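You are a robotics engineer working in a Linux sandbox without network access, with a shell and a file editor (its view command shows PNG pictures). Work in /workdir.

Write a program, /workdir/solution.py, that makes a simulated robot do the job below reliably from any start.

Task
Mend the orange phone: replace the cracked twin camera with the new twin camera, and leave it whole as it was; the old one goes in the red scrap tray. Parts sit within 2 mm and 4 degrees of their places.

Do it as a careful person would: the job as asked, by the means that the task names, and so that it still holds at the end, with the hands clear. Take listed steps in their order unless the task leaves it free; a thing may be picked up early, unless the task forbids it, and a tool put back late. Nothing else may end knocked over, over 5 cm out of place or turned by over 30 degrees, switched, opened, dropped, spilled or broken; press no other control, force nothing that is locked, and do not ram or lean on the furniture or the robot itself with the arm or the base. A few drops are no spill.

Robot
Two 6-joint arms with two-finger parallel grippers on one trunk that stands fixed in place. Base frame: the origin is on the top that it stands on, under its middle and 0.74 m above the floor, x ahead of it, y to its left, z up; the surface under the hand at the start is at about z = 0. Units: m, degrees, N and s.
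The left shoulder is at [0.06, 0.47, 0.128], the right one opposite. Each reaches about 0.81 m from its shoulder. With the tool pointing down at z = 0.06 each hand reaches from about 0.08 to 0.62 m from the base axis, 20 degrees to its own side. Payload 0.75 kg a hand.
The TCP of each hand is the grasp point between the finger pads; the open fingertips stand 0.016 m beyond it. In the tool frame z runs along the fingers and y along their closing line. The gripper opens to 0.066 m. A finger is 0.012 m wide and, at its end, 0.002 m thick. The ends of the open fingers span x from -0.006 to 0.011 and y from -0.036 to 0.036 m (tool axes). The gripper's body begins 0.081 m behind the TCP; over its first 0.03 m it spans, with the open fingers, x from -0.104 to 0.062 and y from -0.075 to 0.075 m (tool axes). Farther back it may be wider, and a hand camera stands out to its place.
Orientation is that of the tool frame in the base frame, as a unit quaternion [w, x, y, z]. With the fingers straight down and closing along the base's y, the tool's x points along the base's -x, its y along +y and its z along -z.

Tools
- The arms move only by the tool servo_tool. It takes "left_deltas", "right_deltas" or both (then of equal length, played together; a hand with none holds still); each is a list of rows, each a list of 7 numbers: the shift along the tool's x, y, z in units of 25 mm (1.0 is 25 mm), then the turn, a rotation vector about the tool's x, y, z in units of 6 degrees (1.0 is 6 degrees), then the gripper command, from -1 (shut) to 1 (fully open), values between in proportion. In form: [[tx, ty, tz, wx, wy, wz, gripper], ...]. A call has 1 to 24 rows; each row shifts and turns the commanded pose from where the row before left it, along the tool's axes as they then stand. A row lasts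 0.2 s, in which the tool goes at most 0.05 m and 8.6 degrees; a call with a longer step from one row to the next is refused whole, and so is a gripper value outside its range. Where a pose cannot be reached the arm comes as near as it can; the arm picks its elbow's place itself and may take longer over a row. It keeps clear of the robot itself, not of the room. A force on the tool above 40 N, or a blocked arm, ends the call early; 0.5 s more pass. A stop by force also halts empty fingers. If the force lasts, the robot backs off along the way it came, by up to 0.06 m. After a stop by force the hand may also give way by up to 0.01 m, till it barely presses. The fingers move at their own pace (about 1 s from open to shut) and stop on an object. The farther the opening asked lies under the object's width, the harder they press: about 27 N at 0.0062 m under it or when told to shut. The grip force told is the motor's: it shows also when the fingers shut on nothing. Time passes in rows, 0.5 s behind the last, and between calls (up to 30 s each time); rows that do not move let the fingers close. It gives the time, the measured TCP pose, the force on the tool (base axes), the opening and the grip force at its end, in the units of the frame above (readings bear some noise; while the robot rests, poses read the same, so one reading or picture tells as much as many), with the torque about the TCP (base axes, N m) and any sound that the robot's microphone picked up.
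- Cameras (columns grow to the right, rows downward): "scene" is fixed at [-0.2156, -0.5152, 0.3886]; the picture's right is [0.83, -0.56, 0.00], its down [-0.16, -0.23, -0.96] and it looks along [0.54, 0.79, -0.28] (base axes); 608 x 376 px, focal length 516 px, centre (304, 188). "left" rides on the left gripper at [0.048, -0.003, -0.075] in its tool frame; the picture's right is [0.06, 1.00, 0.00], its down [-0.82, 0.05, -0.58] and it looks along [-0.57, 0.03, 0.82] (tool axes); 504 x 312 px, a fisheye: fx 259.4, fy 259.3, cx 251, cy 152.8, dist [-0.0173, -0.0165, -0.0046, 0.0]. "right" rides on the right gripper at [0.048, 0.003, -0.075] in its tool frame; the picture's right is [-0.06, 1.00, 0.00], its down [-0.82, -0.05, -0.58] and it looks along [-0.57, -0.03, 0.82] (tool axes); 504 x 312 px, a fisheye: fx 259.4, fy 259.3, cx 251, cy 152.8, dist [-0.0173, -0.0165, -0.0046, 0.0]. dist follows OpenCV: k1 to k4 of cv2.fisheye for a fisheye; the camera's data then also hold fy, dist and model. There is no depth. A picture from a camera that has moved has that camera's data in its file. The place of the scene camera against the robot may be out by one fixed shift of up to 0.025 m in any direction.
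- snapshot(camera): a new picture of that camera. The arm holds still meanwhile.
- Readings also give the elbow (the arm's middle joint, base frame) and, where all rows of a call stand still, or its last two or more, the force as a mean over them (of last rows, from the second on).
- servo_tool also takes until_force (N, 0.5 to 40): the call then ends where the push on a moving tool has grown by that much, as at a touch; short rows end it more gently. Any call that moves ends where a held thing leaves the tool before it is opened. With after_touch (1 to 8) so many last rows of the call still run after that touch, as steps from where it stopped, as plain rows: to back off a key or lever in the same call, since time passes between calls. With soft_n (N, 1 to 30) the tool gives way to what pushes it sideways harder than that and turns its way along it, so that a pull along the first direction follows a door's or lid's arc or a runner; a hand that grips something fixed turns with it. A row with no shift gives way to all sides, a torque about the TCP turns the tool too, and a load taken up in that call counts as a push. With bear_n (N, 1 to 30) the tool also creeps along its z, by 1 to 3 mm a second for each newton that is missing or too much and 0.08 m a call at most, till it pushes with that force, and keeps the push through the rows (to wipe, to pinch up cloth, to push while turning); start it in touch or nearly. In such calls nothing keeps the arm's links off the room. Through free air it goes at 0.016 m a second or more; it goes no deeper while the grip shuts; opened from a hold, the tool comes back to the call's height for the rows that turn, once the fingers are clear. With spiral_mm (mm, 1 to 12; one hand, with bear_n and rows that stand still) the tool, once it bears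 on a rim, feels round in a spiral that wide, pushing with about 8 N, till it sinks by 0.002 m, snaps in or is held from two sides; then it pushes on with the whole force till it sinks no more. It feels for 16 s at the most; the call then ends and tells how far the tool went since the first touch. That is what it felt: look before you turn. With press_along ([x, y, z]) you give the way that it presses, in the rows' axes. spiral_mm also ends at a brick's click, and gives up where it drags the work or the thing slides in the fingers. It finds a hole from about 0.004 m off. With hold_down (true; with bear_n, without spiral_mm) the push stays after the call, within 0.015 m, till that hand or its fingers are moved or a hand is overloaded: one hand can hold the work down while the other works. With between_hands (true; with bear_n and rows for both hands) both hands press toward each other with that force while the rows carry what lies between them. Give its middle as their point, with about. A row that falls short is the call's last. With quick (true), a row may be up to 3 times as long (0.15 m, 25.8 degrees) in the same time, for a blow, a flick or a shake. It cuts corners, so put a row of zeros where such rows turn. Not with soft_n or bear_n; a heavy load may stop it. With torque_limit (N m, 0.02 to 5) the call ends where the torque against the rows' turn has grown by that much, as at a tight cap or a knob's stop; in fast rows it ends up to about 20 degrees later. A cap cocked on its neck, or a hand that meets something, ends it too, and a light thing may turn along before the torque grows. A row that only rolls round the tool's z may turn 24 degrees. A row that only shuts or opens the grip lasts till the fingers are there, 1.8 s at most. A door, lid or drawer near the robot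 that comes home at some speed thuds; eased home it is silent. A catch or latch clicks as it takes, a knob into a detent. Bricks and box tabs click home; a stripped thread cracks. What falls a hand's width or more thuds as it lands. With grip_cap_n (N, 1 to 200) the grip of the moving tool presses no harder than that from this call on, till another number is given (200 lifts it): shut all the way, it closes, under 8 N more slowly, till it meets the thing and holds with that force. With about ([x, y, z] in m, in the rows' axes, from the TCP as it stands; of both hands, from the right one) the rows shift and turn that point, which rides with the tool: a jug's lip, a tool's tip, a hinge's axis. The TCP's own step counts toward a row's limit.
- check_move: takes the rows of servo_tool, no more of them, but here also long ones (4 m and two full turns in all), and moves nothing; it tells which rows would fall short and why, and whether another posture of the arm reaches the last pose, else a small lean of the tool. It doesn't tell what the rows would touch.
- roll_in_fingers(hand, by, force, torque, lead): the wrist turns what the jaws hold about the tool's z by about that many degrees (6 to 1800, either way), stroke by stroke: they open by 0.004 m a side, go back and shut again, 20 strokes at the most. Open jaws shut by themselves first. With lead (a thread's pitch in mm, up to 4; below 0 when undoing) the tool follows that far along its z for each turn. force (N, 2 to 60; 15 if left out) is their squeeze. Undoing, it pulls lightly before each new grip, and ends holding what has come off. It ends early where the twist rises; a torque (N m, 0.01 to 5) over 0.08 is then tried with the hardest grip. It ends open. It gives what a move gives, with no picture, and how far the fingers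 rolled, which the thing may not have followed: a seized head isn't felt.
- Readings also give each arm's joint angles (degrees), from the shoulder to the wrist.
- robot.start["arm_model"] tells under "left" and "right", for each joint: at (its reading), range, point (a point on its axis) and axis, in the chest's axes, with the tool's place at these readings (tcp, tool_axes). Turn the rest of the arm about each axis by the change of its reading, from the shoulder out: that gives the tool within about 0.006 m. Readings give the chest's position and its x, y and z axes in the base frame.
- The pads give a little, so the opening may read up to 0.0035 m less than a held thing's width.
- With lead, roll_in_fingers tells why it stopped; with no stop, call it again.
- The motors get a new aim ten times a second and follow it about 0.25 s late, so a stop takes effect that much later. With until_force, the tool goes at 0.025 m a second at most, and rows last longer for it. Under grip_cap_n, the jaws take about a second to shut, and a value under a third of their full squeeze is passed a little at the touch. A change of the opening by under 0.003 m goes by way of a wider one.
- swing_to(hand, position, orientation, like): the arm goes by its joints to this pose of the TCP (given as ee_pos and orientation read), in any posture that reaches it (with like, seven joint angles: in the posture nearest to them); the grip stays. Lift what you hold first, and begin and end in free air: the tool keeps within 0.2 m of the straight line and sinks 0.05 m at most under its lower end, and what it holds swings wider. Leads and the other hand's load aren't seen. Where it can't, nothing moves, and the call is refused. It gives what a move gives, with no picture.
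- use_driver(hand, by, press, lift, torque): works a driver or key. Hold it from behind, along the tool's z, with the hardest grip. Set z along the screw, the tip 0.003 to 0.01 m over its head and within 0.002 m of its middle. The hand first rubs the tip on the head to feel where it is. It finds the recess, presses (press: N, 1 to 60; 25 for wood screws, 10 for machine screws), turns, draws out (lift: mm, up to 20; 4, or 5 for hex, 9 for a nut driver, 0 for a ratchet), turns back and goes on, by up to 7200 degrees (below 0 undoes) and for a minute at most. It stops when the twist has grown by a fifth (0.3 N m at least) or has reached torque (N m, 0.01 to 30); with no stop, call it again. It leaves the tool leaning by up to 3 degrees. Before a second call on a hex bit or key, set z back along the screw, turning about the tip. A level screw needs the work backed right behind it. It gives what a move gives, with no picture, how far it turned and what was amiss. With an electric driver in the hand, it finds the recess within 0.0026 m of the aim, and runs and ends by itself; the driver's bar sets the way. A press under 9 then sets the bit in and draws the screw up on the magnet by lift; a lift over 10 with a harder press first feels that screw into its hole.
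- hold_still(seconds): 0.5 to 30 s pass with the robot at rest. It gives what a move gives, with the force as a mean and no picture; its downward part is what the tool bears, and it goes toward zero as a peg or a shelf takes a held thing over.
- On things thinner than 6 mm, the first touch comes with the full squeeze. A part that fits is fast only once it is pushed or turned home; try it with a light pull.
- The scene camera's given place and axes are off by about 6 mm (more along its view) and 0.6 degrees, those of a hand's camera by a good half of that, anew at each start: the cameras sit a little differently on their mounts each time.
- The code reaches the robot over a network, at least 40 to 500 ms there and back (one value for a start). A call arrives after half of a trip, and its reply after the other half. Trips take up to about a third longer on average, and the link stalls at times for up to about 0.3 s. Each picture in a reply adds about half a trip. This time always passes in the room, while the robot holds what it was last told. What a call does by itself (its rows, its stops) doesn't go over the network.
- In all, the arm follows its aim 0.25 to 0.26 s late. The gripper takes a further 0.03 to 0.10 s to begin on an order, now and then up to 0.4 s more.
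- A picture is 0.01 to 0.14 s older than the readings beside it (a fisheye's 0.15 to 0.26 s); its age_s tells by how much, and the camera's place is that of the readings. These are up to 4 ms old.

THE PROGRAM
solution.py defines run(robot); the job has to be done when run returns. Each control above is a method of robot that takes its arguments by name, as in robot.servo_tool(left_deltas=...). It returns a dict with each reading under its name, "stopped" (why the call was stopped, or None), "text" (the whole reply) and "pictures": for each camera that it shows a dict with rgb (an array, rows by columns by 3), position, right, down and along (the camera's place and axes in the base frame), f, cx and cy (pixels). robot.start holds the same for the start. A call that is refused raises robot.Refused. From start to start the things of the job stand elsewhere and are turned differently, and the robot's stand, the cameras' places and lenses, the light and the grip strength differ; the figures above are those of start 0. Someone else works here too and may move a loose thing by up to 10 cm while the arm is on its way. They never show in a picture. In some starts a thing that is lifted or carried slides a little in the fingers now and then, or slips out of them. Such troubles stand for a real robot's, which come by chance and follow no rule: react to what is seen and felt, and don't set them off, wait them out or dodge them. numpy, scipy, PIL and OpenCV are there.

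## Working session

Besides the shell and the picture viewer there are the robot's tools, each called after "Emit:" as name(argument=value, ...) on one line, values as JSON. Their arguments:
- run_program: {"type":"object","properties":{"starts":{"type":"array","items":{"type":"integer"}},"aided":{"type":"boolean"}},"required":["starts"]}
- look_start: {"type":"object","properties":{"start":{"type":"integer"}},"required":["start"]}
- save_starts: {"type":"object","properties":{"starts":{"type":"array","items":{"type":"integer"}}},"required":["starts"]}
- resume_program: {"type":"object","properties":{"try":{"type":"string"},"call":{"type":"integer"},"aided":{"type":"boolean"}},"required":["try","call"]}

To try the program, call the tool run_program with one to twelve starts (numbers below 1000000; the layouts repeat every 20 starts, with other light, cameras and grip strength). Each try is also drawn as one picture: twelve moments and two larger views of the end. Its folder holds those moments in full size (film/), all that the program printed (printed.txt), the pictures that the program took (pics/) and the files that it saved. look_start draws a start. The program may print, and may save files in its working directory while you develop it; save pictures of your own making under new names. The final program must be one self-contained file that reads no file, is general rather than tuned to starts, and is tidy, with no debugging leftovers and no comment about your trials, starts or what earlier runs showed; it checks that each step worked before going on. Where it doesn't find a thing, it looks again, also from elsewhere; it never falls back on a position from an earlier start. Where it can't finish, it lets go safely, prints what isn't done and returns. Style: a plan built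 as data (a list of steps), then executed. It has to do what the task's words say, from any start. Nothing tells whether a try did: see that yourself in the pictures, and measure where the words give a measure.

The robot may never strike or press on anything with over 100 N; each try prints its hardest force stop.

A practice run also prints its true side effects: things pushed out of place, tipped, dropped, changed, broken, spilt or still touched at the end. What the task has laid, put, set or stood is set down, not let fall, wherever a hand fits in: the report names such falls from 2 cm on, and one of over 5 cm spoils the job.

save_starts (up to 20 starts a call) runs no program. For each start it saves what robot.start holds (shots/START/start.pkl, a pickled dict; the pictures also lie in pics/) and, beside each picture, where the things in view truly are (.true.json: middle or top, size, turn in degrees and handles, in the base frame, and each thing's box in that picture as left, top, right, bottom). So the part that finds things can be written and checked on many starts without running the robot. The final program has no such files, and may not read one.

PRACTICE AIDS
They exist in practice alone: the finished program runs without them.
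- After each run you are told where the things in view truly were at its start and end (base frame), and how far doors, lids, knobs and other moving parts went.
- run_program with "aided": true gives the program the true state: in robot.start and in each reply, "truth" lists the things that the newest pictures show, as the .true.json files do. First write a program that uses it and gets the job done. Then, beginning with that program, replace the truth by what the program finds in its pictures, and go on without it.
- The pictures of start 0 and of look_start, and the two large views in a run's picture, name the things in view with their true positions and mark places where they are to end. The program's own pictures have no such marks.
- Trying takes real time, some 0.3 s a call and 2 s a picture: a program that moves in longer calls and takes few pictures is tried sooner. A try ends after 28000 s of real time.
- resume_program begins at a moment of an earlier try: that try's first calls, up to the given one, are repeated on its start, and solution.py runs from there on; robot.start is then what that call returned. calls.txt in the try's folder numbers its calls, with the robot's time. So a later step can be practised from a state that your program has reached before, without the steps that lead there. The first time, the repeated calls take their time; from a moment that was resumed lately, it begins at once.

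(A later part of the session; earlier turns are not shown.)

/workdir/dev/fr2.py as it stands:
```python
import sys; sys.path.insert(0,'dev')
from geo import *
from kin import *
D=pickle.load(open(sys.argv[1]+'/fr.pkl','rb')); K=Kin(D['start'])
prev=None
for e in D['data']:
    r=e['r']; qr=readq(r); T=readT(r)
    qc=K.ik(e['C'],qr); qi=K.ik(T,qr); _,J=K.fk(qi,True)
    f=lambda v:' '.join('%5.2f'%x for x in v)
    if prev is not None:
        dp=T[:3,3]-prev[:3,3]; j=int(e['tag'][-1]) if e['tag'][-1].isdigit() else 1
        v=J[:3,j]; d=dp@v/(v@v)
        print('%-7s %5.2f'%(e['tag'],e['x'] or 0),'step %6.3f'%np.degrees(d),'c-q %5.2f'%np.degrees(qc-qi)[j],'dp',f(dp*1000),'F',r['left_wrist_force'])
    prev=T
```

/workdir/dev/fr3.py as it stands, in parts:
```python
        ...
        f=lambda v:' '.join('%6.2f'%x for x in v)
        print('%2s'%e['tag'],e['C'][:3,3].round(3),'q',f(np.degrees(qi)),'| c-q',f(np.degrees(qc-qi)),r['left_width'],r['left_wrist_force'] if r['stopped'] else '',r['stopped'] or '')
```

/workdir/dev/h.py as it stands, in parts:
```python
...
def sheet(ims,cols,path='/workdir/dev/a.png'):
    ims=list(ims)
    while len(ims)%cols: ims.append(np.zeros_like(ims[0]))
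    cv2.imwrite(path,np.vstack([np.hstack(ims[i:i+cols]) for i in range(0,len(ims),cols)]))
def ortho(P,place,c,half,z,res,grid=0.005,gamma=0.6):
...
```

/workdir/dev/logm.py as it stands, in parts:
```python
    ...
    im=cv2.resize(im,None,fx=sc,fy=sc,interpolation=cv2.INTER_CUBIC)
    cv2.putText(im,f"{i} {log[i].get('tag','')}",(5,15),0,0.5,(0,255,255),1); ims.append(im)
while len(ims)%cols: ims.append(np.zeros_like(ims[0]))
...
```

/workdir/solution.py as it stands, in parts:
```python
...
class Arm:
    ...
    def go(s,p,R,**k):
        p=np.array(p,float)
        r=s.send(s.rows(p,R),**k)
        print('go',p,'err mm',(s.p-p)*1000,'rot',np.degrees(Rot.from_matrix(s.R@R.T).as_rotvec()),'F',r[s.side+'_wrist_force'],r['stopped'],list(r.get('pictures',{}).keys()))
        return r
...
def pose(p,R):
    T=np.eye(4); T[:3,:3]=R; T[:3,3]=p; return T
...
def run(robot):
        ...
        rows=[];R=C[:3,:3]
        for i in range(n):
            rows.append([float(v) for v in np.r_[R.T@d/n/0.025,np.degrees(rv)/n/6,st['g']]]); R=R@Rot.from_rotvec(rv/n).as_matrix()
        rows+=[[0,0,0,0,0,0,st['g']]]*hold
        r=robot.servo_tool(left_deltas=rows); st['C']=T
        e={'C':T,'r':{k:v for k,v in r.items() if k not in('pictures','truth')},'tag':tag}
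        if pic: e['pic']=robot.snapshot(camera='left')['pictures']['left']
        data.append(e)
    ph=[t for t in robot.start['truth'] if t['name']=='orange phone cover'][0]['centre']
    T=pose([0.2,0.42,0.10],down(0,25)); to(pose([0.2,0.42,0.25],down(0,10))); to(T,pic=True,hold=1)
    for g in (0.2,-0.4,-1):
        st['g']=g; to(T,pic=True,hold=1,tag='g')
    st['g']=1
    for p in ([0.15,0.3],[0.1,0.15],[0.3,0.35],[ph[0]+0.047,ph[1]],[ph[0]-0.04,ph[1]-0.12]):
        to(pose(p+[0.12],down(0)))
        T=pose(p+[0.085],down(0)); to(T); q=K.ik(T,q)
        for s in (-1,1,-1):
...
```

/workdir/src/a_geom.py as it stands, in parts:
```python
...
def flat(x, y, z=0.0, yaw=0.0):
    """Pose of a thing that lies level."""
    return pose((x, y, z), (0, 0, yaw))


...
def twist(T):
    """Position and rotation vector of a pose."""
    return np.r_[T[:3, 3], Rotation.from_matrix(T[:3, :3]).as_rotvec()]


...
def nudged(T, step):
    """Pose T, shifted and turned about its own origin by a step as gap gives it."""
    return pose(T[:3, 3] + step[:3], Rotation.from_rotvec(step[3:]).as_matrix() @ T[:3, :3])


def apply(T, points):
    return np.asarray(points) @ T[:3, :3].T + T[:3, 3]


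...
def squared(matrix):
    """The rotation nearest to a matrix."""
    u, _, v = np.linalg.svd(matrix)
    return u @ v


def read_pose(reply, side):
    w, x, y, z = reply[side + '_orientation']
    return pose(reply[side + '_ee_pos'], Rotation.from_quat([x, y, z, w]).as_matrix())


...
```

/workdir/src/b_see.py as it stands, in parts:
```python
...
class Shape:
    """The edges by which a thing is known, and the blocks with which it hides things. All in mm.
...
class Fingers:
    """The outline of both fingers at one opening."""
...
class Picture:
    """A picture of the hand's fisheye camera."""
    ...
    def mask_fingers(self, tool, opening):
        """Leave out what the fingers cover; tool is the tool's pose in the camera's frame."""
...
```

```bash
cd /workdir && python3 dev/fr2.py runs/005_start0 | awk '{k=$1; if(k!=p){printf "\n%s: ",k}; p=k; printf "%s>%s ", $2,$4}' | cut -c1-520
```

```text
centre: 0.00>0.019 
ramp1: 1.04>0.017 1.11>0.023 1.18>-0.000 1.25>0.023 1.32>0.011 1.39>0.056 1.46>0.059 1.53>0.375 1.60>0.011 1.67>0.009 1.74>0.033 1.81>0.130 1.88>0.000 1.95>0.059 2.02>0.012 2.09>0.023 
centre: 0.00>0.012 
wait: 0.00>0.001 
ramp1: -1.04>-0.011 -1.11>-0.023 -1.18>-0.023 -1.25>-0.047 -1.32>-0.059 -1.39>-0.023 -1.46>-0.036 -1.53>-0.198 -1.60>-0.035 -1.67>-0.072 -1.74>-0.047 -1.81>-0.013 -1.88>-0.056 -1.95>-0.189 -2.02>-0.024 -2.09>-0.034 
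centre: 0.00>-0.035 
wait: 0.00>0.000 
pulse1: 1.30>0.000 1.40>0.013 1.50>0.160 1.60>0.186 1.70>0.185 1.80>0.038 1.90>0.112 2.10>0.115 2.30>0.085 1.60>0.013 1.60>0.037 1.60>0.013 -1.30>0.001 -1.40>-0.033 -1.50>-0.049 -1.60>-0.029 -1.70>-0.021 -1.80>-0.212 -1.90>-0.128 -2.10>-0.149 -2.30>-0.501 -1.60>-0.034 -1.60>-0.108 -1.60>-0.008 
centre: 0.00>0.002 
ramp2: 0.28>0.388 0.35>0.007 0.42>0.014 0.49>0.008 0.56>0.014 0.63>0.043 0.70>0.018 0.77>0.025 0.84>0.103 0.91>-0.011 0.98>0.025 1.05>0.025 1.12>0.287 1.19>0.036 1.26>0.150 1.33>0.139 
centre: 0.00>0.013 
wait: 0.00>0.000 
ramp2: -0.28>0.037 -0.35>-0.054 -0.42>-0.029 -0.49>-0.087 -0.56>-0.352 -0.63>-0.065 -0.70>-0.044 -0.77>-0.011 -0.84>-0.025 -0.91>-0.018 -0.98>-0.066 -1.05>-0.116 -1.12>-0.022 -1.19>-0.018 -1.26>-0.036 -1.33>-0.069 
centre: 0.00>-0.025 
wait: 0.00>0.001 
pulse2: 0.35>0.056 0.45>0.135 0.55>0.023 0.65>0.148 0.75>0.367 0.85>0.323 0.95>0.321 1.15>0.210 1.35>0.445 0.65>0.040 0.65>0.125 0.65>0.109 -0.35>-0.006 -0.45>-0.023 -0.55>0.004 -0.65>0.015 -0.75>-0.011 -0.85>-0.203 -0.95>-0.359 -1.15>-0.247 -1.35>-0.222 -0.65>0.004 -0.65>-0.101 -0.65>0.011 
centre: 0.00>-0.025 
ramp0: 0.16>0.009 0.23>0.009 0.30>0.089 0.37>0.009 0.44>0.124 0.51>0.017 0.58>0.009 0.65>0.141 0.72>0.017 0.79>0.124 0.86>0.113 0.93>0.008 1.00>0.141 1.07>0.072 1.14>0.017 1.21>0.099 
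centre: 0.00>-0.000 
wait: 0.00>0.000 
ramp0: -0.16>-0.039 -0.23>-0.010 -0.30>-0.185 -0.37>-0.051 -0.44>-0.010 -0.51>-0.008 -0.58>-0.073 -0.65>-0.037 -0.72>-0.156 -0.79>-0.026 -0.86>-0.045 -0.93>-0.175 -1.00>-0.035 -1.07>-0.080 -1.14>-0.027 -1.21>-0.193 
centre: 0.00>0.000 
wait: 0.00>0.000 
pulse0: 0.20>0.001 0.30>0.001 0.40>0.045 0.50>0.158 0.60>0.162 0.70>0.249 0.80>0.195 1.00>0.187 1.20>0.187 0.50>0.062 0.50>-0.008 0.50>0.072 -0.20>-0.053 -0.30>-0.062 -0.40>-0.174 -0.50>-0.217 -0.60>-0.268 -0.70>-0.336 -0.80>-0.248 -1.00>-0.318 -1.20>-0.237 -0.50>-0.175 -0.50>-0.123 -0.50>-0.079 
centre: 0.00>-0.012 
ramp4: 0.28>0.018 0.35>0.038 0.42>0.543 0.49>0.003 0.56>0.003 0.63>0.003 0.70>0.040 0.77>0.021 0.84>0.000 0.91>0.040 0.98>0.603 1.05>0.022 1.12>0.000 1.19>0.022 1.26>0.000 1.33>0.043 
centre: 0.00>0.000 
wait: 0.00>0.000 
ramp4: -0.28>0.043 -0.35>0.003 -0.42>-0.018 -0.49>-0.121 -0.56>0.019 -0.63>0.000 -0.70>0.003 -0.77>-0.036 -0.84>-0.178 -0.91>-0.081 -0.98>-0.018 -1.05>-0.225 -1.12>-0.018 -1.19>0.003 -1.26>-0.038 -1.33>-0.321 
centre: 0.00>0.000 
wait: 0.00>0.000 
pulse4: 0.35>0.019 0.45>0.343 0.55>0.103 0.65>0.284 0.75>0.163 0.85>0.232 0.95>0.458 1.15>0.633 1.35>0.869 0.65>0.325 0.65>0.330 0.65>0.270 -0.35>0.009 -0.45>-0.181 -0.55>-0.039 -0.65>-0.061 -0.75>-0.234 -0.85>-0.044 -0.95>-0.076 -1.15>-0.245 -1.35>-0.264 -0.65>-0.145 -0.65>0.044 -0.65>-0.017 
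centre: 0.00>-0.012 
ramp3: 0.24>0.022 0.31>0.021 0.38>0.022 0.45>0.448 0.52>0.021 0.59>0.023 0.66>0.003 0.73>0.021 0.80>0.023 0.87>0.352 0.94>0.021 1.01>0.002 1.08>-0.019 1.15>0.042 1.22>0.021 1.29>0.342 
centre: 0.00>-0.000 
wait: 0.00>0.000 
ramp3: -0.24>-0.020 -0.31>-0.222 -0.38>0.000 -0.45>0.021 -0.52>0.002 -0.59>0.004 -0.66>-0.303 -0.73>0.002 -0.80>0.002 -0.87>-0.198 -0.94>-0.039 -1.01>0.000 -1.08>0.001 -1.15>-0.020 -1.22>-0.284 -1.29>0.002 
centre: 0.00>0.000 
wait: 0.00>-0.012 
pulse3: 0.30>-0.018 0.40>0.002 0.50>0.002 0.60>0.185 0.70>0.247 0.80>0.283 0.90>0.310 1.10>0.147 1.30>0.386 0.60>0.294 0.60>0.270 0.60>0.220 -0.30>-0.017 -0.40>0.003 -0.50>0.003 -0.60>-0.119 -0.70>-0.218 -0.80>-0.115 -0.90>-0.124 -1.10>-0.277 -1.30>-0.018 -0.60>0.004 -0.60>-0.136 -0.60>-0.034 
```

```bash
cd /workdir && cat > src/c_arm.py <<'E'


# ---------------------------------------------------------------- the arm

JOINTS = [0, 1, 3, 4, 5, 6]
FULL_OPENING = 0.066


class Trouble(Exception):
    """A step did not come out as it should."""


class Chain:
    """Kinematics of one arm."""

    def __init__(self, start, side):
        model, chest = start['arm_model'][side], np.array(start['chest position'])
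        self.zero = np.radians(model['at'])[JOINTS]
        self.pivots = np.array(model['point'])[JOINTS] + chest
        self.axes = np.array(model['axis'])[JOINTS]
        self.axes /= norm(self.axes, axis=1, keepdims=True)
        self.tool = pose(model['tcp'] + chest, squared(np.array(model['tool_axes']).T))

    def forward(self, q):
        """The tool's pose and the Jacobian."""
        T, axes, pivots = np.eye(4), [], []
        turns = Rotation.from_rotvec(self.axes * (q - self.zero)[:, None]).as_matrix()
        for axis, pivot, turn in zip(self.axes, self.pivots, turns):
            axes.append(T[:3, :3] @ axis)
            pivots.append(apply(T, pivot))
            T = T @ pose(pivot - turn @ pivot, turn)
        T = T @ self.tool
        return T, np.hstack([np.cross(axes, T[:3, 3] - np.array(pivots)), axes]).T

    def solve(self, target, q):
        for _ in range(40):
            T, J = self.forward(q)
            miss = gap(T, target)
            if np.abs(miss).max() < 1e-6:
                break
            step = np.linalg.solve(J.T @ J + 1e-6 * np.eye(6), J.T @ miss)
            q = q + step * min(1, 0.3 / np.abs(step).max())
        return q


class Arm:
    """One arm, steered by its readings.

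    A joint stays put while its command lies within a band round it (middle +- half), so commands are set
    beyond that band. The band is learnt as the arm moves.
    """

    SCATTER = np.radians([0.06, 0.08, 0.09, 0.11, 0.13, 0.13])

    def __init__(self, robot, side, reply):
        self.robot, self.side = robot, side
        self.chain = Chain(robot.start, side)
        self.opening = FULL_OPENING
        self.middle = np.radians([0, -0.6, 0.25, 0.1, 0, 0])
        self.half = np.radians([0.2, 1.1, 0.35, 0.25, 0.25, 0.25])
        self.kick = np.radians([[0.1, 0.2, 0.2, 0.25, 0.2, 0.2]] * 2)
        self.read(reply)
        self.aim = self.pose

    def read(self, reply):
        self.reply = reply
        self.pose = read_pose(reply, self.side)
        self.q = self.chain.solve(self.pose, np.radians(reply[self.side + '_joint angles'])[JOINTS])
        self.width = reply[self.side + '_width']

    def play(self, commands, **options):
        """Send a row for each set of joint commands, and more where a step is too long."""
        rows = []
        for q in commands:
            step = gap(self.aim, self.chain.forward(q)[0])
            count = int(max(norm(step[:3]) / 0.045, norm(step[3:]) / 0.14)) + 1
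            for _ in range(count):
                aim = nudged(self.aim, step / count)
                row = twist(inv(self.aim) @ aim) / np.repeat([0.025, np.radians(6)], 3)
                rows.append(row.tolist() + [2 * self.opening / FULL_OPENING - 1])
                self.aim = aim
        for first in range(0, len(rows), 24):
            self.read(self.robot.servo_tool(**{self.side + '_deltas': rows[first:first + 24]}, **options))
            if self.reply['stopped'] or 'measured' in self.reply['text']:
                self.aim = self.pose
                raise Trouble('the arm stopped: ' + self.reply['text'].split('time_s')[0].strip())

    def rest(self, rows=1, **options):
        """Leave every joint in the middle of its band."""
        self.play([self.q + self.middle] * rows, **options)

    def grip(self, opening, **options):
        self.opening = opening
        self.rest(2, **options)

    def move(self, *targets, pace=0.025, learn=True):
        """Go along straight lines, pace metres a row."""
        path, here = [self.q], self.pose
        for target in targets:
            step = gap(here, target)
            count = int(max(norm(step[:3]) / pace, norm(step[3:]) / 0.11)) + 1
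            for k in range(1, count + 1):
                path.append(self.chain.solve(nudged(here, step * k / count), path[-1]))
            here = target
        commands, trail, side = [], self.q, np.zeros(6)
        for q in path[1:]:
            going = np.abs(q - trail) > self.SCATTER
            side, trail = np.where(going, np.sign(q - trail), side), np.where(going, q, trail)
            commands.append(q + self.middle + side * self.half)
        if learn:
            commands.append(commands[-1])
        self.play(commands)
        if learn:
            short = np.clip(path[-1] - self.q, -0.02, 0.02)
            self.middle = self.middle + 0.5 * short
            self.half = np.clip(self.half + 0.2 * side * short, np.radians(0.1), np.radians(2))

    def settle(self, target, slack, tries=25):
        """Tap single joints till the tool lies within the slack (x, y, z, and turns about them) of the target."""
        for _ in range(tries):
            miss = gap(self.pose, target) / slack
            if np.abs(miss).max() <= 1:
                return True
            J = self.chain.forward(self.q)[1] / slack[:, None]
            options = []
            for choice in range(1, 64):
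                used = [j for j in range(6) if choice >> j & 1]
                step, sway = np.zeros(6), (J[:, used] ** 2).sum(0)
                step[used] = np.linalg.solve(J[:, used].T @ J[:, used] + np.diag(0.02 * sway), J[:, used].T @ miss)
                options.append((((J @ step - miss) ** 2).sum() + sway @ self.SCATTER[used] ** 2, choice, step))
            step = min(options)[2]
            self.tap(step)
        return np.abs(gap(self.pose, target) / slack).max() <= 1

    def tap(self, step):
        """Turn joints by small steps with a short kick beyond their bands."""
        before, side = self.q, np.sign(step)
        way = (side > 0).astype(int), np.arange(6)
        goal = before + step + self.middle
        self.play([goal + side * (self.half + self.kick[way]) + np.clip(step, -0.006, 0.006), goal])
        short = step - (self.q - before)
        self.kick[way] = np.clip(self.kick[way] + side * np.clip(0.6 * short, -0.002, 0.002), -0.004, 0.02)
        strayed = (side == 0) & (np.abs(short) > 1.5 * self.SCATTER)
        self.middle = self.middle + 0.5 * short * strayed
E
cat > src/x_log.py <<'E'


import pickle
np.set_printoptions(precision=2, suppress=True, linewidth=200)
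LOG = {'pics': [], 'calls': []}
_play = Arm.play
def play(self, commands, **options):
    before = self.q
    try:
        _play(self, commands, **options)
    finally:
        if self.side == 'left':
            import sys
            LOG['calls'].append(dict(by=sys._getframe(1).f_code.co_name, before=before, commands=np.array(commands), q=self.q, pose=self.pose, middle=self.middle.copy(), half=self.half.copy(), kick=self.kick.copy(),
                                     t=self.reply['time_s'], F=self.reply['left_wrist_force'], width=self.width, text=self.reply['text'].split('time_s')[0]))
Arm.play = play
def tw(T): t = twist(T); return np.r_[t[:3] * 1000, np.degrees(t[3:])]
def six(t): return np.r_[t[:3] * 1000, np.degrees(t[3:])]
def dump(): pickle.dump(LOG, open('log.pkl', 'wb'))
E
cat > src/x_exp1.py <<'E'

CN=pose([.048,-.0029,-.0742],squared(np.array([[.0599,-.8166,-.574],[.9982,.0491,.0342],[.0003,-.5751,.8181]])))
E=[((0,0,95.2,65.1,9),12.1,None,NOT_GREEN,4)]
E+=[((sx*83,sy*54,3.9,3.9,3.9),13.7,13.7,BRIGHT,2) for sx in(1,-1) for sy in(1,-1)]
E+=[((0,s*51.1,44.5,8.3,1),20.8,None,-WARM,3) for s in(1,-1)]
HOLDER=Shape(E,[((0,0,81,40,11),12,23),((0,51.1,44.5,8.3,1),12,20.8),((0,-51.1,44.5,8.3,1),12,20.8),((0,78,10,17,1),5,25)])
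def hand(x,y,z,yaw=0,pitch=0):
    return pose((x,y,z),Rotation.from_euler('ZY',[yaw,pitch],degrees=True).as_matrix())@FINGERS_DOWN@pose(-TIP)
def run(robot):
    try: go(robot)
    finally: dump()
def go(robot):
    T={t['name']:t for t in robot.start['truth']}
    ph=np.array(T['orange phone cover']['centre'])*[1,1,0]; PH=flat(*ph)
    P=Picture(robot.start['pictures']['left']); tool=P.fit(Fingers(.066),inv(CN),(.004,.006),(14,10,6,4,2.5,2)).place
    b=Arm(robot,'right',robot.start); b.move(hand(.25,-.35,.24))
    a=Arm(robot,'left',b.reply); a.aim=read_pose(robot.start,'left')
    S={'dp':np.zeros(3),'dR':np.eye(4)}
    def true(): return pose(S['dp'])@a.pose@S['dR']
    def rd(T): return pose(-S['dp'])@T@inv(S['dR'])
    def look(tag,fit=True,wide=False):
        r=robot.snapshot(camera='left'); d=r['pictures']['left']; P=Picture(d); P.mask_fingers(tool,a.width)
        place=tool@inv(true())@PH
        if fit:
            f=P.fit(HOLDER,place,(.01,.05),(14,10,8,6,4,2.5,2) if wide else (6,4,2.5,2)); 
            if f.share>.5 and f.count>40:
                place=f.place; Tt=PH@inv(place)@tool
                S['dp']=Tt[:3,3]-a.pose[:3,3]; S['dR']=pose(turn=a.pose[:3,:3].T@Tt[:3,:3])
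            print(len(LOG['pics']),tag,'fit %.2f %d'%(f.share,f.count),'dp',S['dp']*1000,'dR',tw(S['dR'])[3:],'tip',(apply(true(),TIP)-ph)*1000,'w',a.width,'F',a.reply['left_wrist_force'][2])
        else: print(len(LOG['pics']),tag,'tip',(apply(true(),TIP)-ph)*1000,'w',a.width,'F',a.reply['left_wrist_force'][2])
        print('     ',[(t['name'][:7],t['centre'],t['yaw'],t['tilt']) for t in r['truth'] if 'twin' in t['name'] or 'cover' in t['name'] or 'bracket' in t['name']])
        LOG['pics'].append(dict(d=d,tag=tag,place=place,tool=tool,width=a.width,truth=r['truth'],pose=a.pose,q=a.q,PH=PH))
    FINE=np.r_[.0004,.0004,.0008,np.radians([1,1,.4])]
    def H(x,y,z,yaw=0,pitch=0): return PH@hand(x/1000,y/1000,z/1000,yaw,pitch)
    def to(*args,fine=False,pace=.025):
        a.move(rd(H(*args)),pace=pace)
        if fine:
            n=len(LOG['calls']); ok=a.settle(rd(H(*args)),FINE); print('   settle',ok,len(LOG['calls'])-n)
    def pick(x,y,z,top,opening,tag):
        a.opening=opening
        to(x,y,top+25); look(tag+' over',wide=True); to(x,y,top+4); look(tag+' near'); to(x,y,top+3,fine=True); to(x,y,z,fine=True,pace=.004); look(tag+' round')
        a.grip(0); a.rest(); look(tag+' held')
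        to(x,y,z+8,pace=.003); look(tag+' up 8'); to(x,y,z+30,pace=.01); look(tag+' up 30')
    def put(x,y,z,zc,opening,tag):
        to(x,y,zc); to(x,y,z+8,pace=.01); to(x,y,z-2,pace=.003); look(tag+' down',False); a.grip(opening); look(tag+' open',False); to(x,y,z+30,pace=.01); look(tag+' left',False)
    to(10,0,110,0,20); look('survey',wide=True); to(10,0,80,0,15); look('survey2',wide=True)
    pick(-4,0,29,40,.05,'cover'); put(-4,150,6,60,.05,'cover')
    to(0,100,70); to(47,0,70,0,15); look('bracket')
    pick(47,0,23.6,27,.046,'bracket')
    to(47,0,55); to(-130,0,55); put(-130,0,3,55,.046,'bracket')
    a.opening=.066; to(-130,0,60,0,20); look('parked',False); to(-130,0,25,0,20); look('parked',False); to(-130,0,25,60,0); look('parked',False); to(-130,0,70)
    for v in [(30,0,90,0,20),(47,0,45,0,15),(47,0,33,0,0),(47,0,33,60,0),(47,0,33,-60,0)]: to(*v); look('inside')
    pick(47,0,22,26,.040,'old')
    to(-40,-135,52); to(-40,-135,12,pace=.01); a.grip(.045); to(-40,-135,60); look('tray',False); to(30,0,70); a.opening=.066
    for v in [(30,0,90,0,20),(47,0,45,0,15),(47,0,30,0,15),(47,0,30,0,0),(47,0,30,60,0),(47,0,30,-60,0),(47,0,30,90,0)]: to(*v); look('pocket')
    to(30,0,90)
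    c=(np.array(T['new twin camera']['centre'])-ph)*1000; yw=T['new twin camera']['yaw']+90
    for v in [(80,yw,20),(45,yw,15),(30,yw,0),(30,yw-45,0)]: to(c[0],c[1],*v); look('new',False)
E
cat > dev/mk.sh <<'E'
#!/bin/sh
cd /workdir; out=solution.py; : > $out
for f in "$@"; do cat src/$f.py >> $out; done
python3 -c "import ast;ast.parse(open('solution.py').read())" && wc -l $out
E
chmod +x dev/mk.sh; dev/mk.sh a_geom b_see c_arm x_log x_exp1
```

```text
488 solution.py
```

Emit:
run_program(starts=[0], aided=true)

```text
start 0: the program ran to its end; ended at 187 s after 148 calls; force stops 0; side effects: none; picture: runs/007_start0/film.png
truly, at the start (base frame, m): new twin camera middle [0.19, 0.245, 0.019], turned -65.0 degrees; orange phone cover middle [0.35, 0.1, 0.031], turned -90.0 degrees; cracked twin camera middle [0.397, 0.1, 0.022], turned -90.0 degrees; scrap top [0.31, -0.055, 0.004], turned -90.0 degrees; red scrap tray middle [0.31, -0.055, 0.011], turned -90.0 degrees; camera leaflet middle [0.576, 0.083, 0.133], turned -89.0 degrees; camera rest middle [0.19, 0.245, 0.008], turned -65.0 degrees; front shell middle [0.395, -0.288, 0.019], turned -90.0 degrees; rubber keypad middle [0.27, -0.288, 0.017], turned -90.0 degrees; front parts board middle [0.35, -0.335, 0.008], turned -90.0 degrees; logic board middle [0.395, -0.382, 0.017], turned -90.0 degrees; small display middle [0.27, -0.382, 0.017], turned -90.0 degrees
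truly, at the end (base frame, m): new twin camera middle [0.19, 0.245, 0.019], turned -65.0 degrees; camera bracket middle [0.22, 0.099, 0.003], turned -90.0 degrees; orange phone cover middle [0.351, 0.249, 0.009], turned -90.0 degrees; cracked twin camera middle [0.311, -0.034, 0.008], turned -90.0 degrees; scrap top [0.31, -0.055, 0.004], turned -90.0 degrees; camera rest middle [0.19, 0.245, 0.008], turned -65.0 degrees; small display middle [0.27, -0.382, 0.017], turned -90.0 degrees; rubber keypad middle [0.27, -0.288, 0.017], turned -90.0 degrees; front parts board middle [0.35, -0.335, 0.008], turned -90.0 degrees; logic board middle [0.395, -0.382, 0.017], turned -90.0 degrees; front shell middle [0.395, -0.288, 0.019], turned -90.0 degrees; red scrap tray middle [0.31, -0.055, 0.011], turned -90.0 degrees; slim battery middle [0.27, -0.647, 0.018], turned -90.0 degrees; camera leaflet middle [0.576, 0.083, 0.133], turned -89.0 degrees; keypad phone leaflet middle [0.609, -0.52, 0.133], turned -90.0 degrees; rear parts board middle [0.35, -0.705, 0.008], turned -90.0 degrees
 ('camera ', [0.22, 0.099, 0.003], -90.0, 0), ('orange ', [0.351, 0.249, 0.009], -90.0, 0), ('cracked', [0.311, -0.034, 0.008], -90.0, 0)]
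38 pocket fit 1.00 98 dp [-1.02 -0.77  0.82] dR [ 0.55 -0.01 -2.57] tip [46.43 -0.24 31.8 ] w 0.066 F 5.7
      [('new twi', [0.19, 0.245, 0.019], -65.0, 0), ('orange ', [0.351, 0.249, 0.009], -90.0, 0), ('cracked', [0.311, -0.034, 0.008], -90.0, 0)]
39 pocket fit 0.99 85 dp [-1.14 -0.79  0.3 ] dR [ 0.38 -0.12 -2.6 ] tip [46.5   0.37 28.81] w 0.066 F -1.9
      [('new twi', [0.19, 0.245, 0.019], -65.0, 0), ('orange ', [0.351, 0.249, 0.009], -90.0, 0), ('cracked', [0.311, -0.034, 0.008], -90.0, 0)]
40 pocket fit 0.96 132 dp [-0.53 -1.2   0.9 ] dR [ 0.35  0.51 -2.38] tip [46.66 -2.05 29.64] w 0.066 F -4.5
      [('new twi', [0.19, 0.245, 0.019], -65.0, 0), ('camera ', [0.22, 0.099, 0.003], -90.0, 0), ('orange ', [0.351, 0.249, 0.009], -90.0, 0), ('cracked', [0.311, -0.034, 0.008], -90.0, 0)]
41 pocket fit 0.92 123 dp [-0.4   0.65  0.35] dR [ 0.77 -0.8  -2.2 ] tip [47.51  2.35 30.29] w 0.066 F -3.2
      [('new twi', [0.19, 0.245, 0.019], -65.0, 0), ('camera ', [0.22, 0.099, 0.003], -90.0, 0), ('orange ', [0.351, 0.249, 0.009], -90.0, 0), ('cracked', [0.311, -0.034, 0.008], -90.0, 0)]
42 pocket fit 0.98 140 dp [-0.12 -0.96  0.84] dR [ 0.15  0.67 -2.49] tip [47.16 -1.57 30.71] w 0.066 F -3.3
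      [('new twi', [0.19, 0.245, 0.019], -65.0, 0), ('camera ', [0.22, 0.099, 0.003], -90.0, 0), ('orange ', [0.351, 0.249, 0.009], -90.0, 0), ('cracked', [0.311, -0.034, 0.008], -90.0, 0)]
43 new tip [-157.59  145.61   83.99] w 0.066 F 1.0
      [('new twi', [0.19, 0.245, 0.019], -65.0, 0), ('camera ', [0.22, 0.099, 0.003], -90.0, 0), ('orange ', [0.351, 0.249, 0.009], -90.0, 0), ('cracked', [0.311, -0.034, 0.008], -90.0, 0)]
44 new tip [-159.96  146.1    45.45] w 0.066 F 6.9
      [('new twi', [0.19, 0.245, 0.019], -65.0, 0), ('camera ', [0.22, 0.099, 0.003], -90.0, 0), ('orange ', [0.351, 0.249, 0.009], -90.0, 0), ('cracked', [0.311, -0.034, 0.008], -90.0, 0)]
45 new tip [-159.3   145.06   30.03] w 0.066 F 7.4
      [('new twi', [0.19, 0.245, 0.019], -65.0, 0), ('camera ', [0.22, 0.099, 0.003], -90.0, 0), ('orange ', [0.351, 0.249, 0.009], -90.0, 0), ('cracked', [0.311, -0.034, 0.008], -90.0, 0)]
46 new tip [-161.58  144.77   28.24] w 0.066 F 0.9
      [('new twi', [0.19, 0.245, 0.019], -65.0, 0), ('camera ', [0.22, 0.099, 0.003], -90.0, 0), ('orange ', [0.351, 0.249, 0.009], -90.0, 0), ('cracked', [0.311, -0.034, 0.008], -90.0, 0)]
```

```bash
cd /workdir && python3 - <<'E'
import re
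L=open('runs/007_start0/printed.txt').read().splitlines()
for l in L[:88]:
    if l.startswith('      ['):
        continue
    print(l[:135])
E
cat > dev/lm.py <<'E'
from h import *
run,cols,sc=sys.argv[1],int(sys.argv[2]),float(sys.argv[3])
log=pickle.load(open(glob.glob(f'runs/{run}*/log.pkl')[0],'rb'))['pics']; ims=[]
crop=None
for a in sys.argv[4:]:
    if ',' in a: crop=list(map(int,a.split(','))); continue
    i=int(a); im=log[i]['d']['rgb'][...,::-1]
    im=np.uint8(255*np.clip(im/np.percentile(im,98),0,1)**0.7)
    if crop: im=im[crop[1]:crop[3],crop[0]:crop[2]]
    im=cv2.resize(im,None,fx=sc,fy=sc,interpolation=cv2.INTER_CUBIC)
    cv2.putText(im,f"{i} {log[i].get('tag','')}",(5,15),0,0.5,(0,255,255),1); ims.append(im)
sheet(ims,cols)
E
python3 dev/lm.py 007 3 1.3 25 27 31 32 37 38 39 40 42
```

```text
0 survey fit 0.96 192 dp [-0.8  -0.31  0.93] dR [ 0.7   0.17 -2.23] tip [  9.75  -0.08 109.97] w 0.0658 F -5.7
1 survey2 fit 0.99 161 dp [-0.83 -0.47  1.12] dR [ 0.65  0.04 -2.36] tip [11.12  0.51 78.34] w 0.0658 F 1.3
2 cover over fit 0.97 119 dp [-1.3  -0.13  0.63] dR [ 0.65 -0.01 -2.6 ] tip [-5.47  1.05 64.71] w 0.0499 F 0.3
3 cover near fit 0.85 99 dp [-1.52 -0.41  0.82] dR [ 0.65  0.08 -2.53] tip [-4.81 -1.67 47.12] w 0.0499 F 6.4
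   settle True 0
   settle True 4
4 cover round fit 1.00 69 dp [-1.67 -0.72  0.74] dR [ 0.54 -0.06 -2.57] tip [-4.06 -0.21 28.52] w 0.0499 F -0.3
5 cover held fit 1.00 58 dp [-1.7  -1.37  0.52] dR [-0.09  0.03 -2.54] tip [-4.21 -0.49 28.  ] w 0.0312 F -0.3
6 cover up 8 fit 0.97 67 dp [-1.55 -1.34  0.45] dR [ 0.09  0.01 -2.48] tip [-4.71  1.77 34.07] w 0.0312 F -8.7
7 cover up 30 fit 0.88 84 dp [-1.72 -1.01  0.86] dR [ 0.19 -0.14 -2.38] tip [-5.21  1.31 57.86] w 0.0312 F -9.2
8 cover down tip [ -3.08 148.6    6.26] w 0.0312 F 13.4
9 cover open tip [ -3.01 148.8    5.06] w 0.0505 F 0.2
10 cover left tip [ -4.67 149.57  33.77] w 0.0505 F -10.2
11 bracket fit 1.00 107 dp [-1.01 -0.97  0.98] dR [ 0.16  0.04 -2.51] tip [46.64 -1.75 68.6 ] w 0.0505 F -3.0
12 bracket over fit 0.99 90 dp [-1.1  -0.62  0.62] dR [ 0.43  0.02 -2.46] tip [47.54  1.09 47.33] w 0.0459 F -1.0
13 bracket near fit 0.99 80 dp [-1.19 -0.71  0.4 ] dR [ 0.29 -0.02 -2.5 ] tip [47.95 -0.74 30.29] w 0.0459 F 6.0
   settle True 5
   settle True 6
14 bracket round fit 0.99 67 dp [-1.07 -0.67  0.89] dR [ 0.78 -0.08 -2.46] tip [47.21 -0.18 23.78] w 0.0459 F -0.8
15 bracket held fit 0.98 64 dp [-1.05 -0.77  0.87] dR [ 0.73 -0.08 -2.51] tip [47.33 -0.07 23.85] w 0.0338 F 0.0
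16 bracket up 8 fit 0.97 76 dp [-0.87 -0.77  0.76] dR [ 0.38 -0.1  -2.53] tip [47.    1.1  29.47] w 0.0338 F -6.2
17 bracket up 30 fit 0.83 75 dp [-1.05 -0.42  0.82] dR [ 0.5  -0.08 -2.63] tip [47.74  0.23 54.72] w 0.0338 F -8.7
18 bracket down tip [-129.2    -0.93    3.11] w 0.0338 F 9.2
19 bracket open tip [-128.67    0.12    2.1 ] w 0.046 F -1.1
20 bracket left tip [-130.13    0.6    32.41] w 0.046 F -9.3
21 parked tip [-130.81   -0.68   59.16] w 0.066 F -1.2
22 parked tip [-128.32   -0.46   23.81] w 0.066 F 5.7
23 parked tip [-129.71    0.47   25.31] w 0.066 F -2.1
24 inside fit 0.99 161 dp [-0.74 -0.66  1.01] dR [ 0.43  0.13 -2.35] tip [29.7  -2.47 91.12] w 0.066 F -4.6
25 inside fit 0.98 105 dp [-0.95 -1.02  0.69] dR [ 0.31  0.03 -2.51] tip [48.   -1.11 44.41] w 0.066 F 5.6
26 inside fit 1.00 76 dp [-1.05 -0.58  0.34] dR [ 0.67 -0.03 -2.48] tip [45.93  2.32 28.16] w 0.066 F -1.6
27 inside fit 0.95 129 dp [-0.84 -1.22  0.84] dR [ 0.42  0.63 -2.37] tip [45.94 -0.38 32.37] w 0.066 F -7.8
28 inside fit 0.92 123 dp [-0.03  0.67  0.26] dR [ 0.9  -0.78 -2.32] tip [47.22  2.28 31.3 ] w 0.066 F -5.2
29 old over fit 0.99 92 dp [-1.03 -0.71  0.88] dR [ 0.49 -0.08 -2.63] tip [44.58 -0.89 51.91] w 0.0399 F -3.8
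30 old near fit 0.99 81 dp [-1.04 -0.75  0.69] dR [ 0.31 -0.02 -2.59] tip [47.23 -1.79 34.68] w 0.0399 F 5.5
   settle True 6
   settle True 12
31 old round fit 1.00 65 dp [-1.13 -0.76  0.62] dR [ 0.5  -0.   -2.54] tip [47.05  0.21 22.05] w 0.0399 F 0.7
32 old held fit 1.00 61 dp [-1.15 -0.64  0.63] dR [ 0.71 -0.02 -2.5 ] tip [47.03  0.18 22.15] w 0.0288 F -0.5
33 old up 8 fit 0.98 65 dp [-1.09 -0.6   0.62] dR [ 0.5  -0.15 -2.55] tip [47.39  0.44 27.03] w 0.0288 F -7.4
34 old up 30 fit 0.99 89 dp [-0.91 -1.12  0.63] dR [ 0.28  0.09 -2.56] tip [46.98  0.98 49.65] w 0.0288 F -9.2
35 tray tip [ -38.8  -135.17   61.43] w 0.045 F -8.4
36 pocket fit 0.99 155 dp [-0.21 -0.85  1.16] dR [ 0.53  0.29 -2.39] tip [31.2  -1.04 89.52] w 0.066 F -4.9
37 pocket fit 0.98 106 dp [-1.11 -0.73  0.95] dR [ 0.42  0.01 -2.57] tip [47.16 -0.03 45.92] w 0.066 F 5.4
38 pocket fit 1.00 98 dp [-1.02 -0.77  0.82] dR [ 0.55 -0.01 -2.57] tip [46.43 -0.24 31.8 ] w 0.066 F 5.7
39 pocket fit 0.99 85 dp [-1.14 -0.79  0.3 ] dR [ 0.38 -0.12 -2.6 ] tip [46.5   0.37 28.81] w 0.066 F -1.9
40 pocket fit 0.96 132 dp [-0.53 -1.2   0.9 ] dR [ 0.35  0.51 -2.38] tip [46.66 -2.05 29.64] w 0.066 F -4.5
```

View /workdir/dev/a.png

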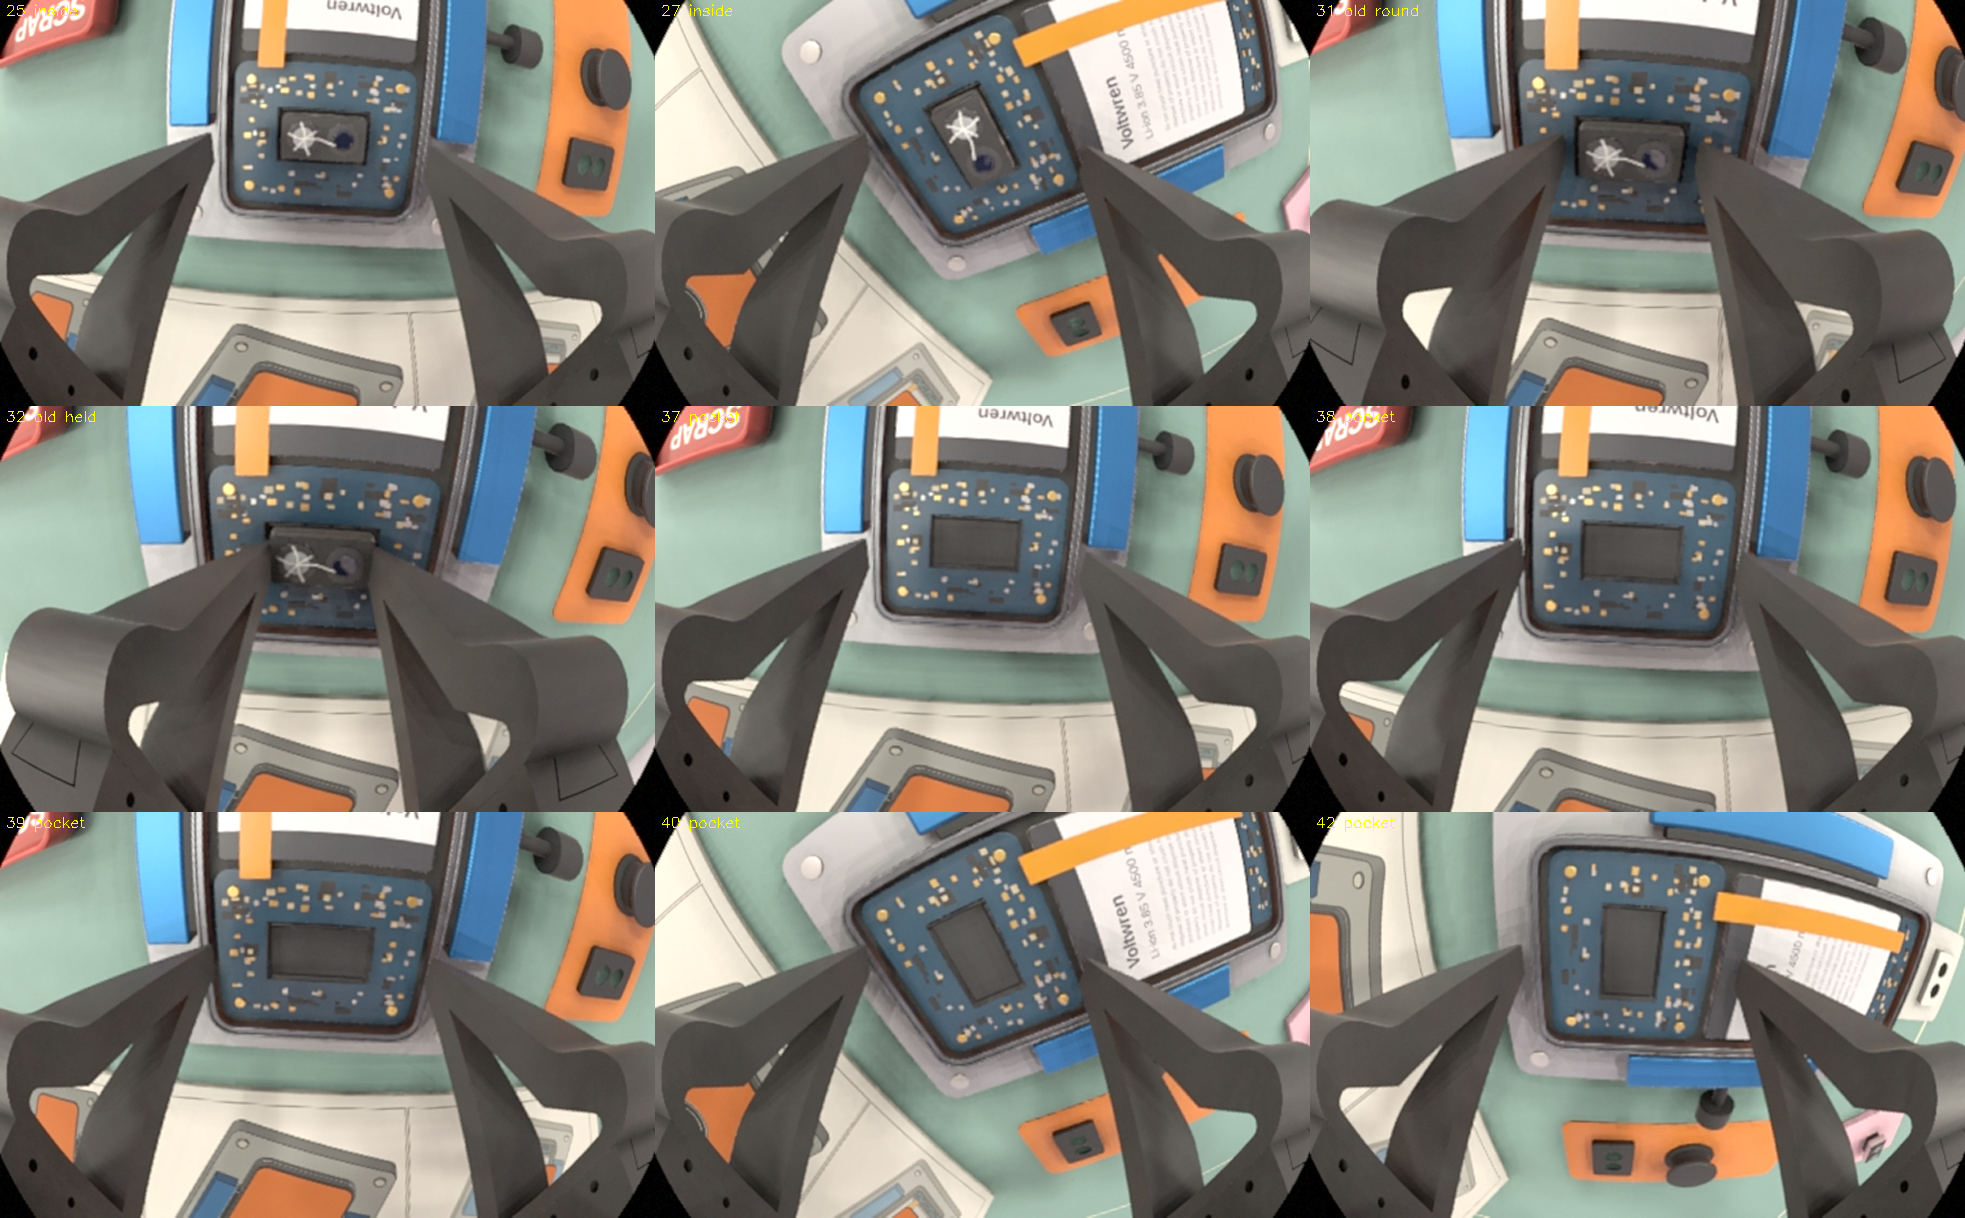

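```bash
cd /workdir && cat >> dev/h.py <<'E'
def load(run):
    log=pickle.load(open(glob.glob(f'/workdir/runs/{run}*/log.pkl')[0],'rb'))
    return log
def pic(e,mask=True):
    P=Picture(e['d']); r=np.float32(e['d']['rgb']); P.raw=r*P.rgb.mean()/r.mean()
    if mask: P.mask_fingers(e['tool'],e['width'])
    return P
E
cat > dev/t2.py <<'E'
from h import *
L=load('007')['pics']
ims=[]
for i,z in ((38,.021),(39,.021),(42,.021),(41,.021),(25,.026),(31,.026)):
    P=pic(L[i]); P.raw*=2; ims.append(ortho(P,L[i]['place'],(.047,0),(.016,.024),z,.000075,gamma=.9))
sheet(ims,3)
E
python3 dev/t2.py
```

```text
(no output)
```

View /workdir/dev/a.png

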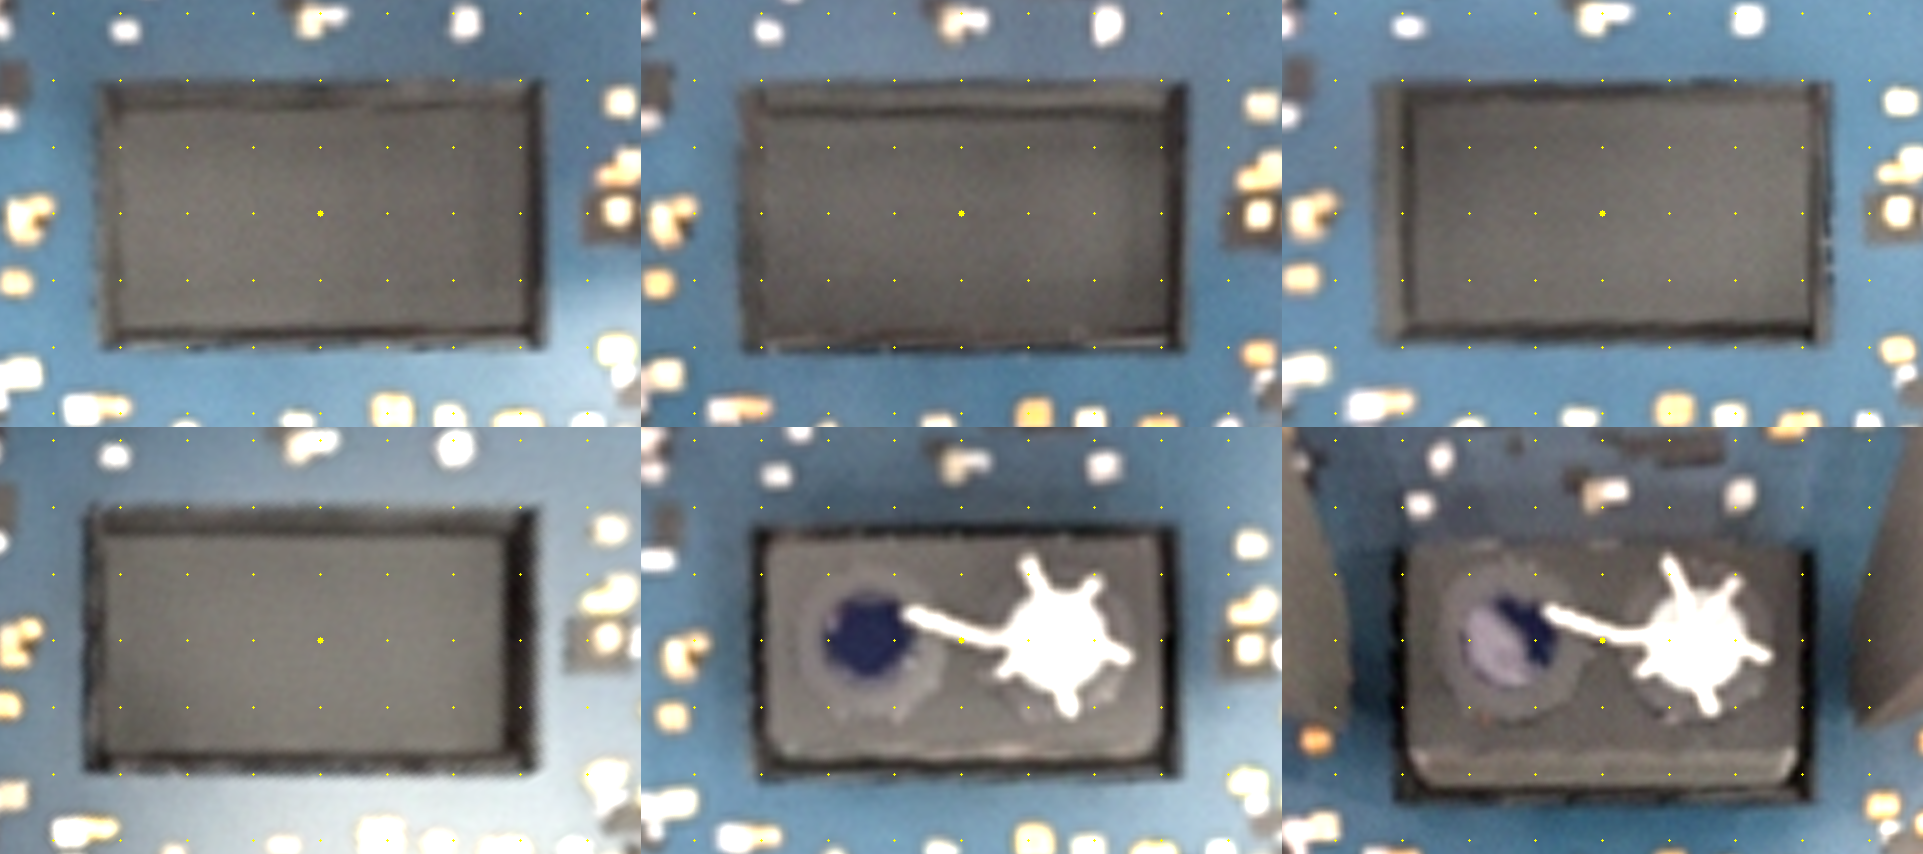

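```bash
cd /workdir && python3 dev/lm.py 007 4 1.0 4 6 7 8 14 16 17 18 22 23 33 34 43 44 45 46
```

```text
(no output)
```

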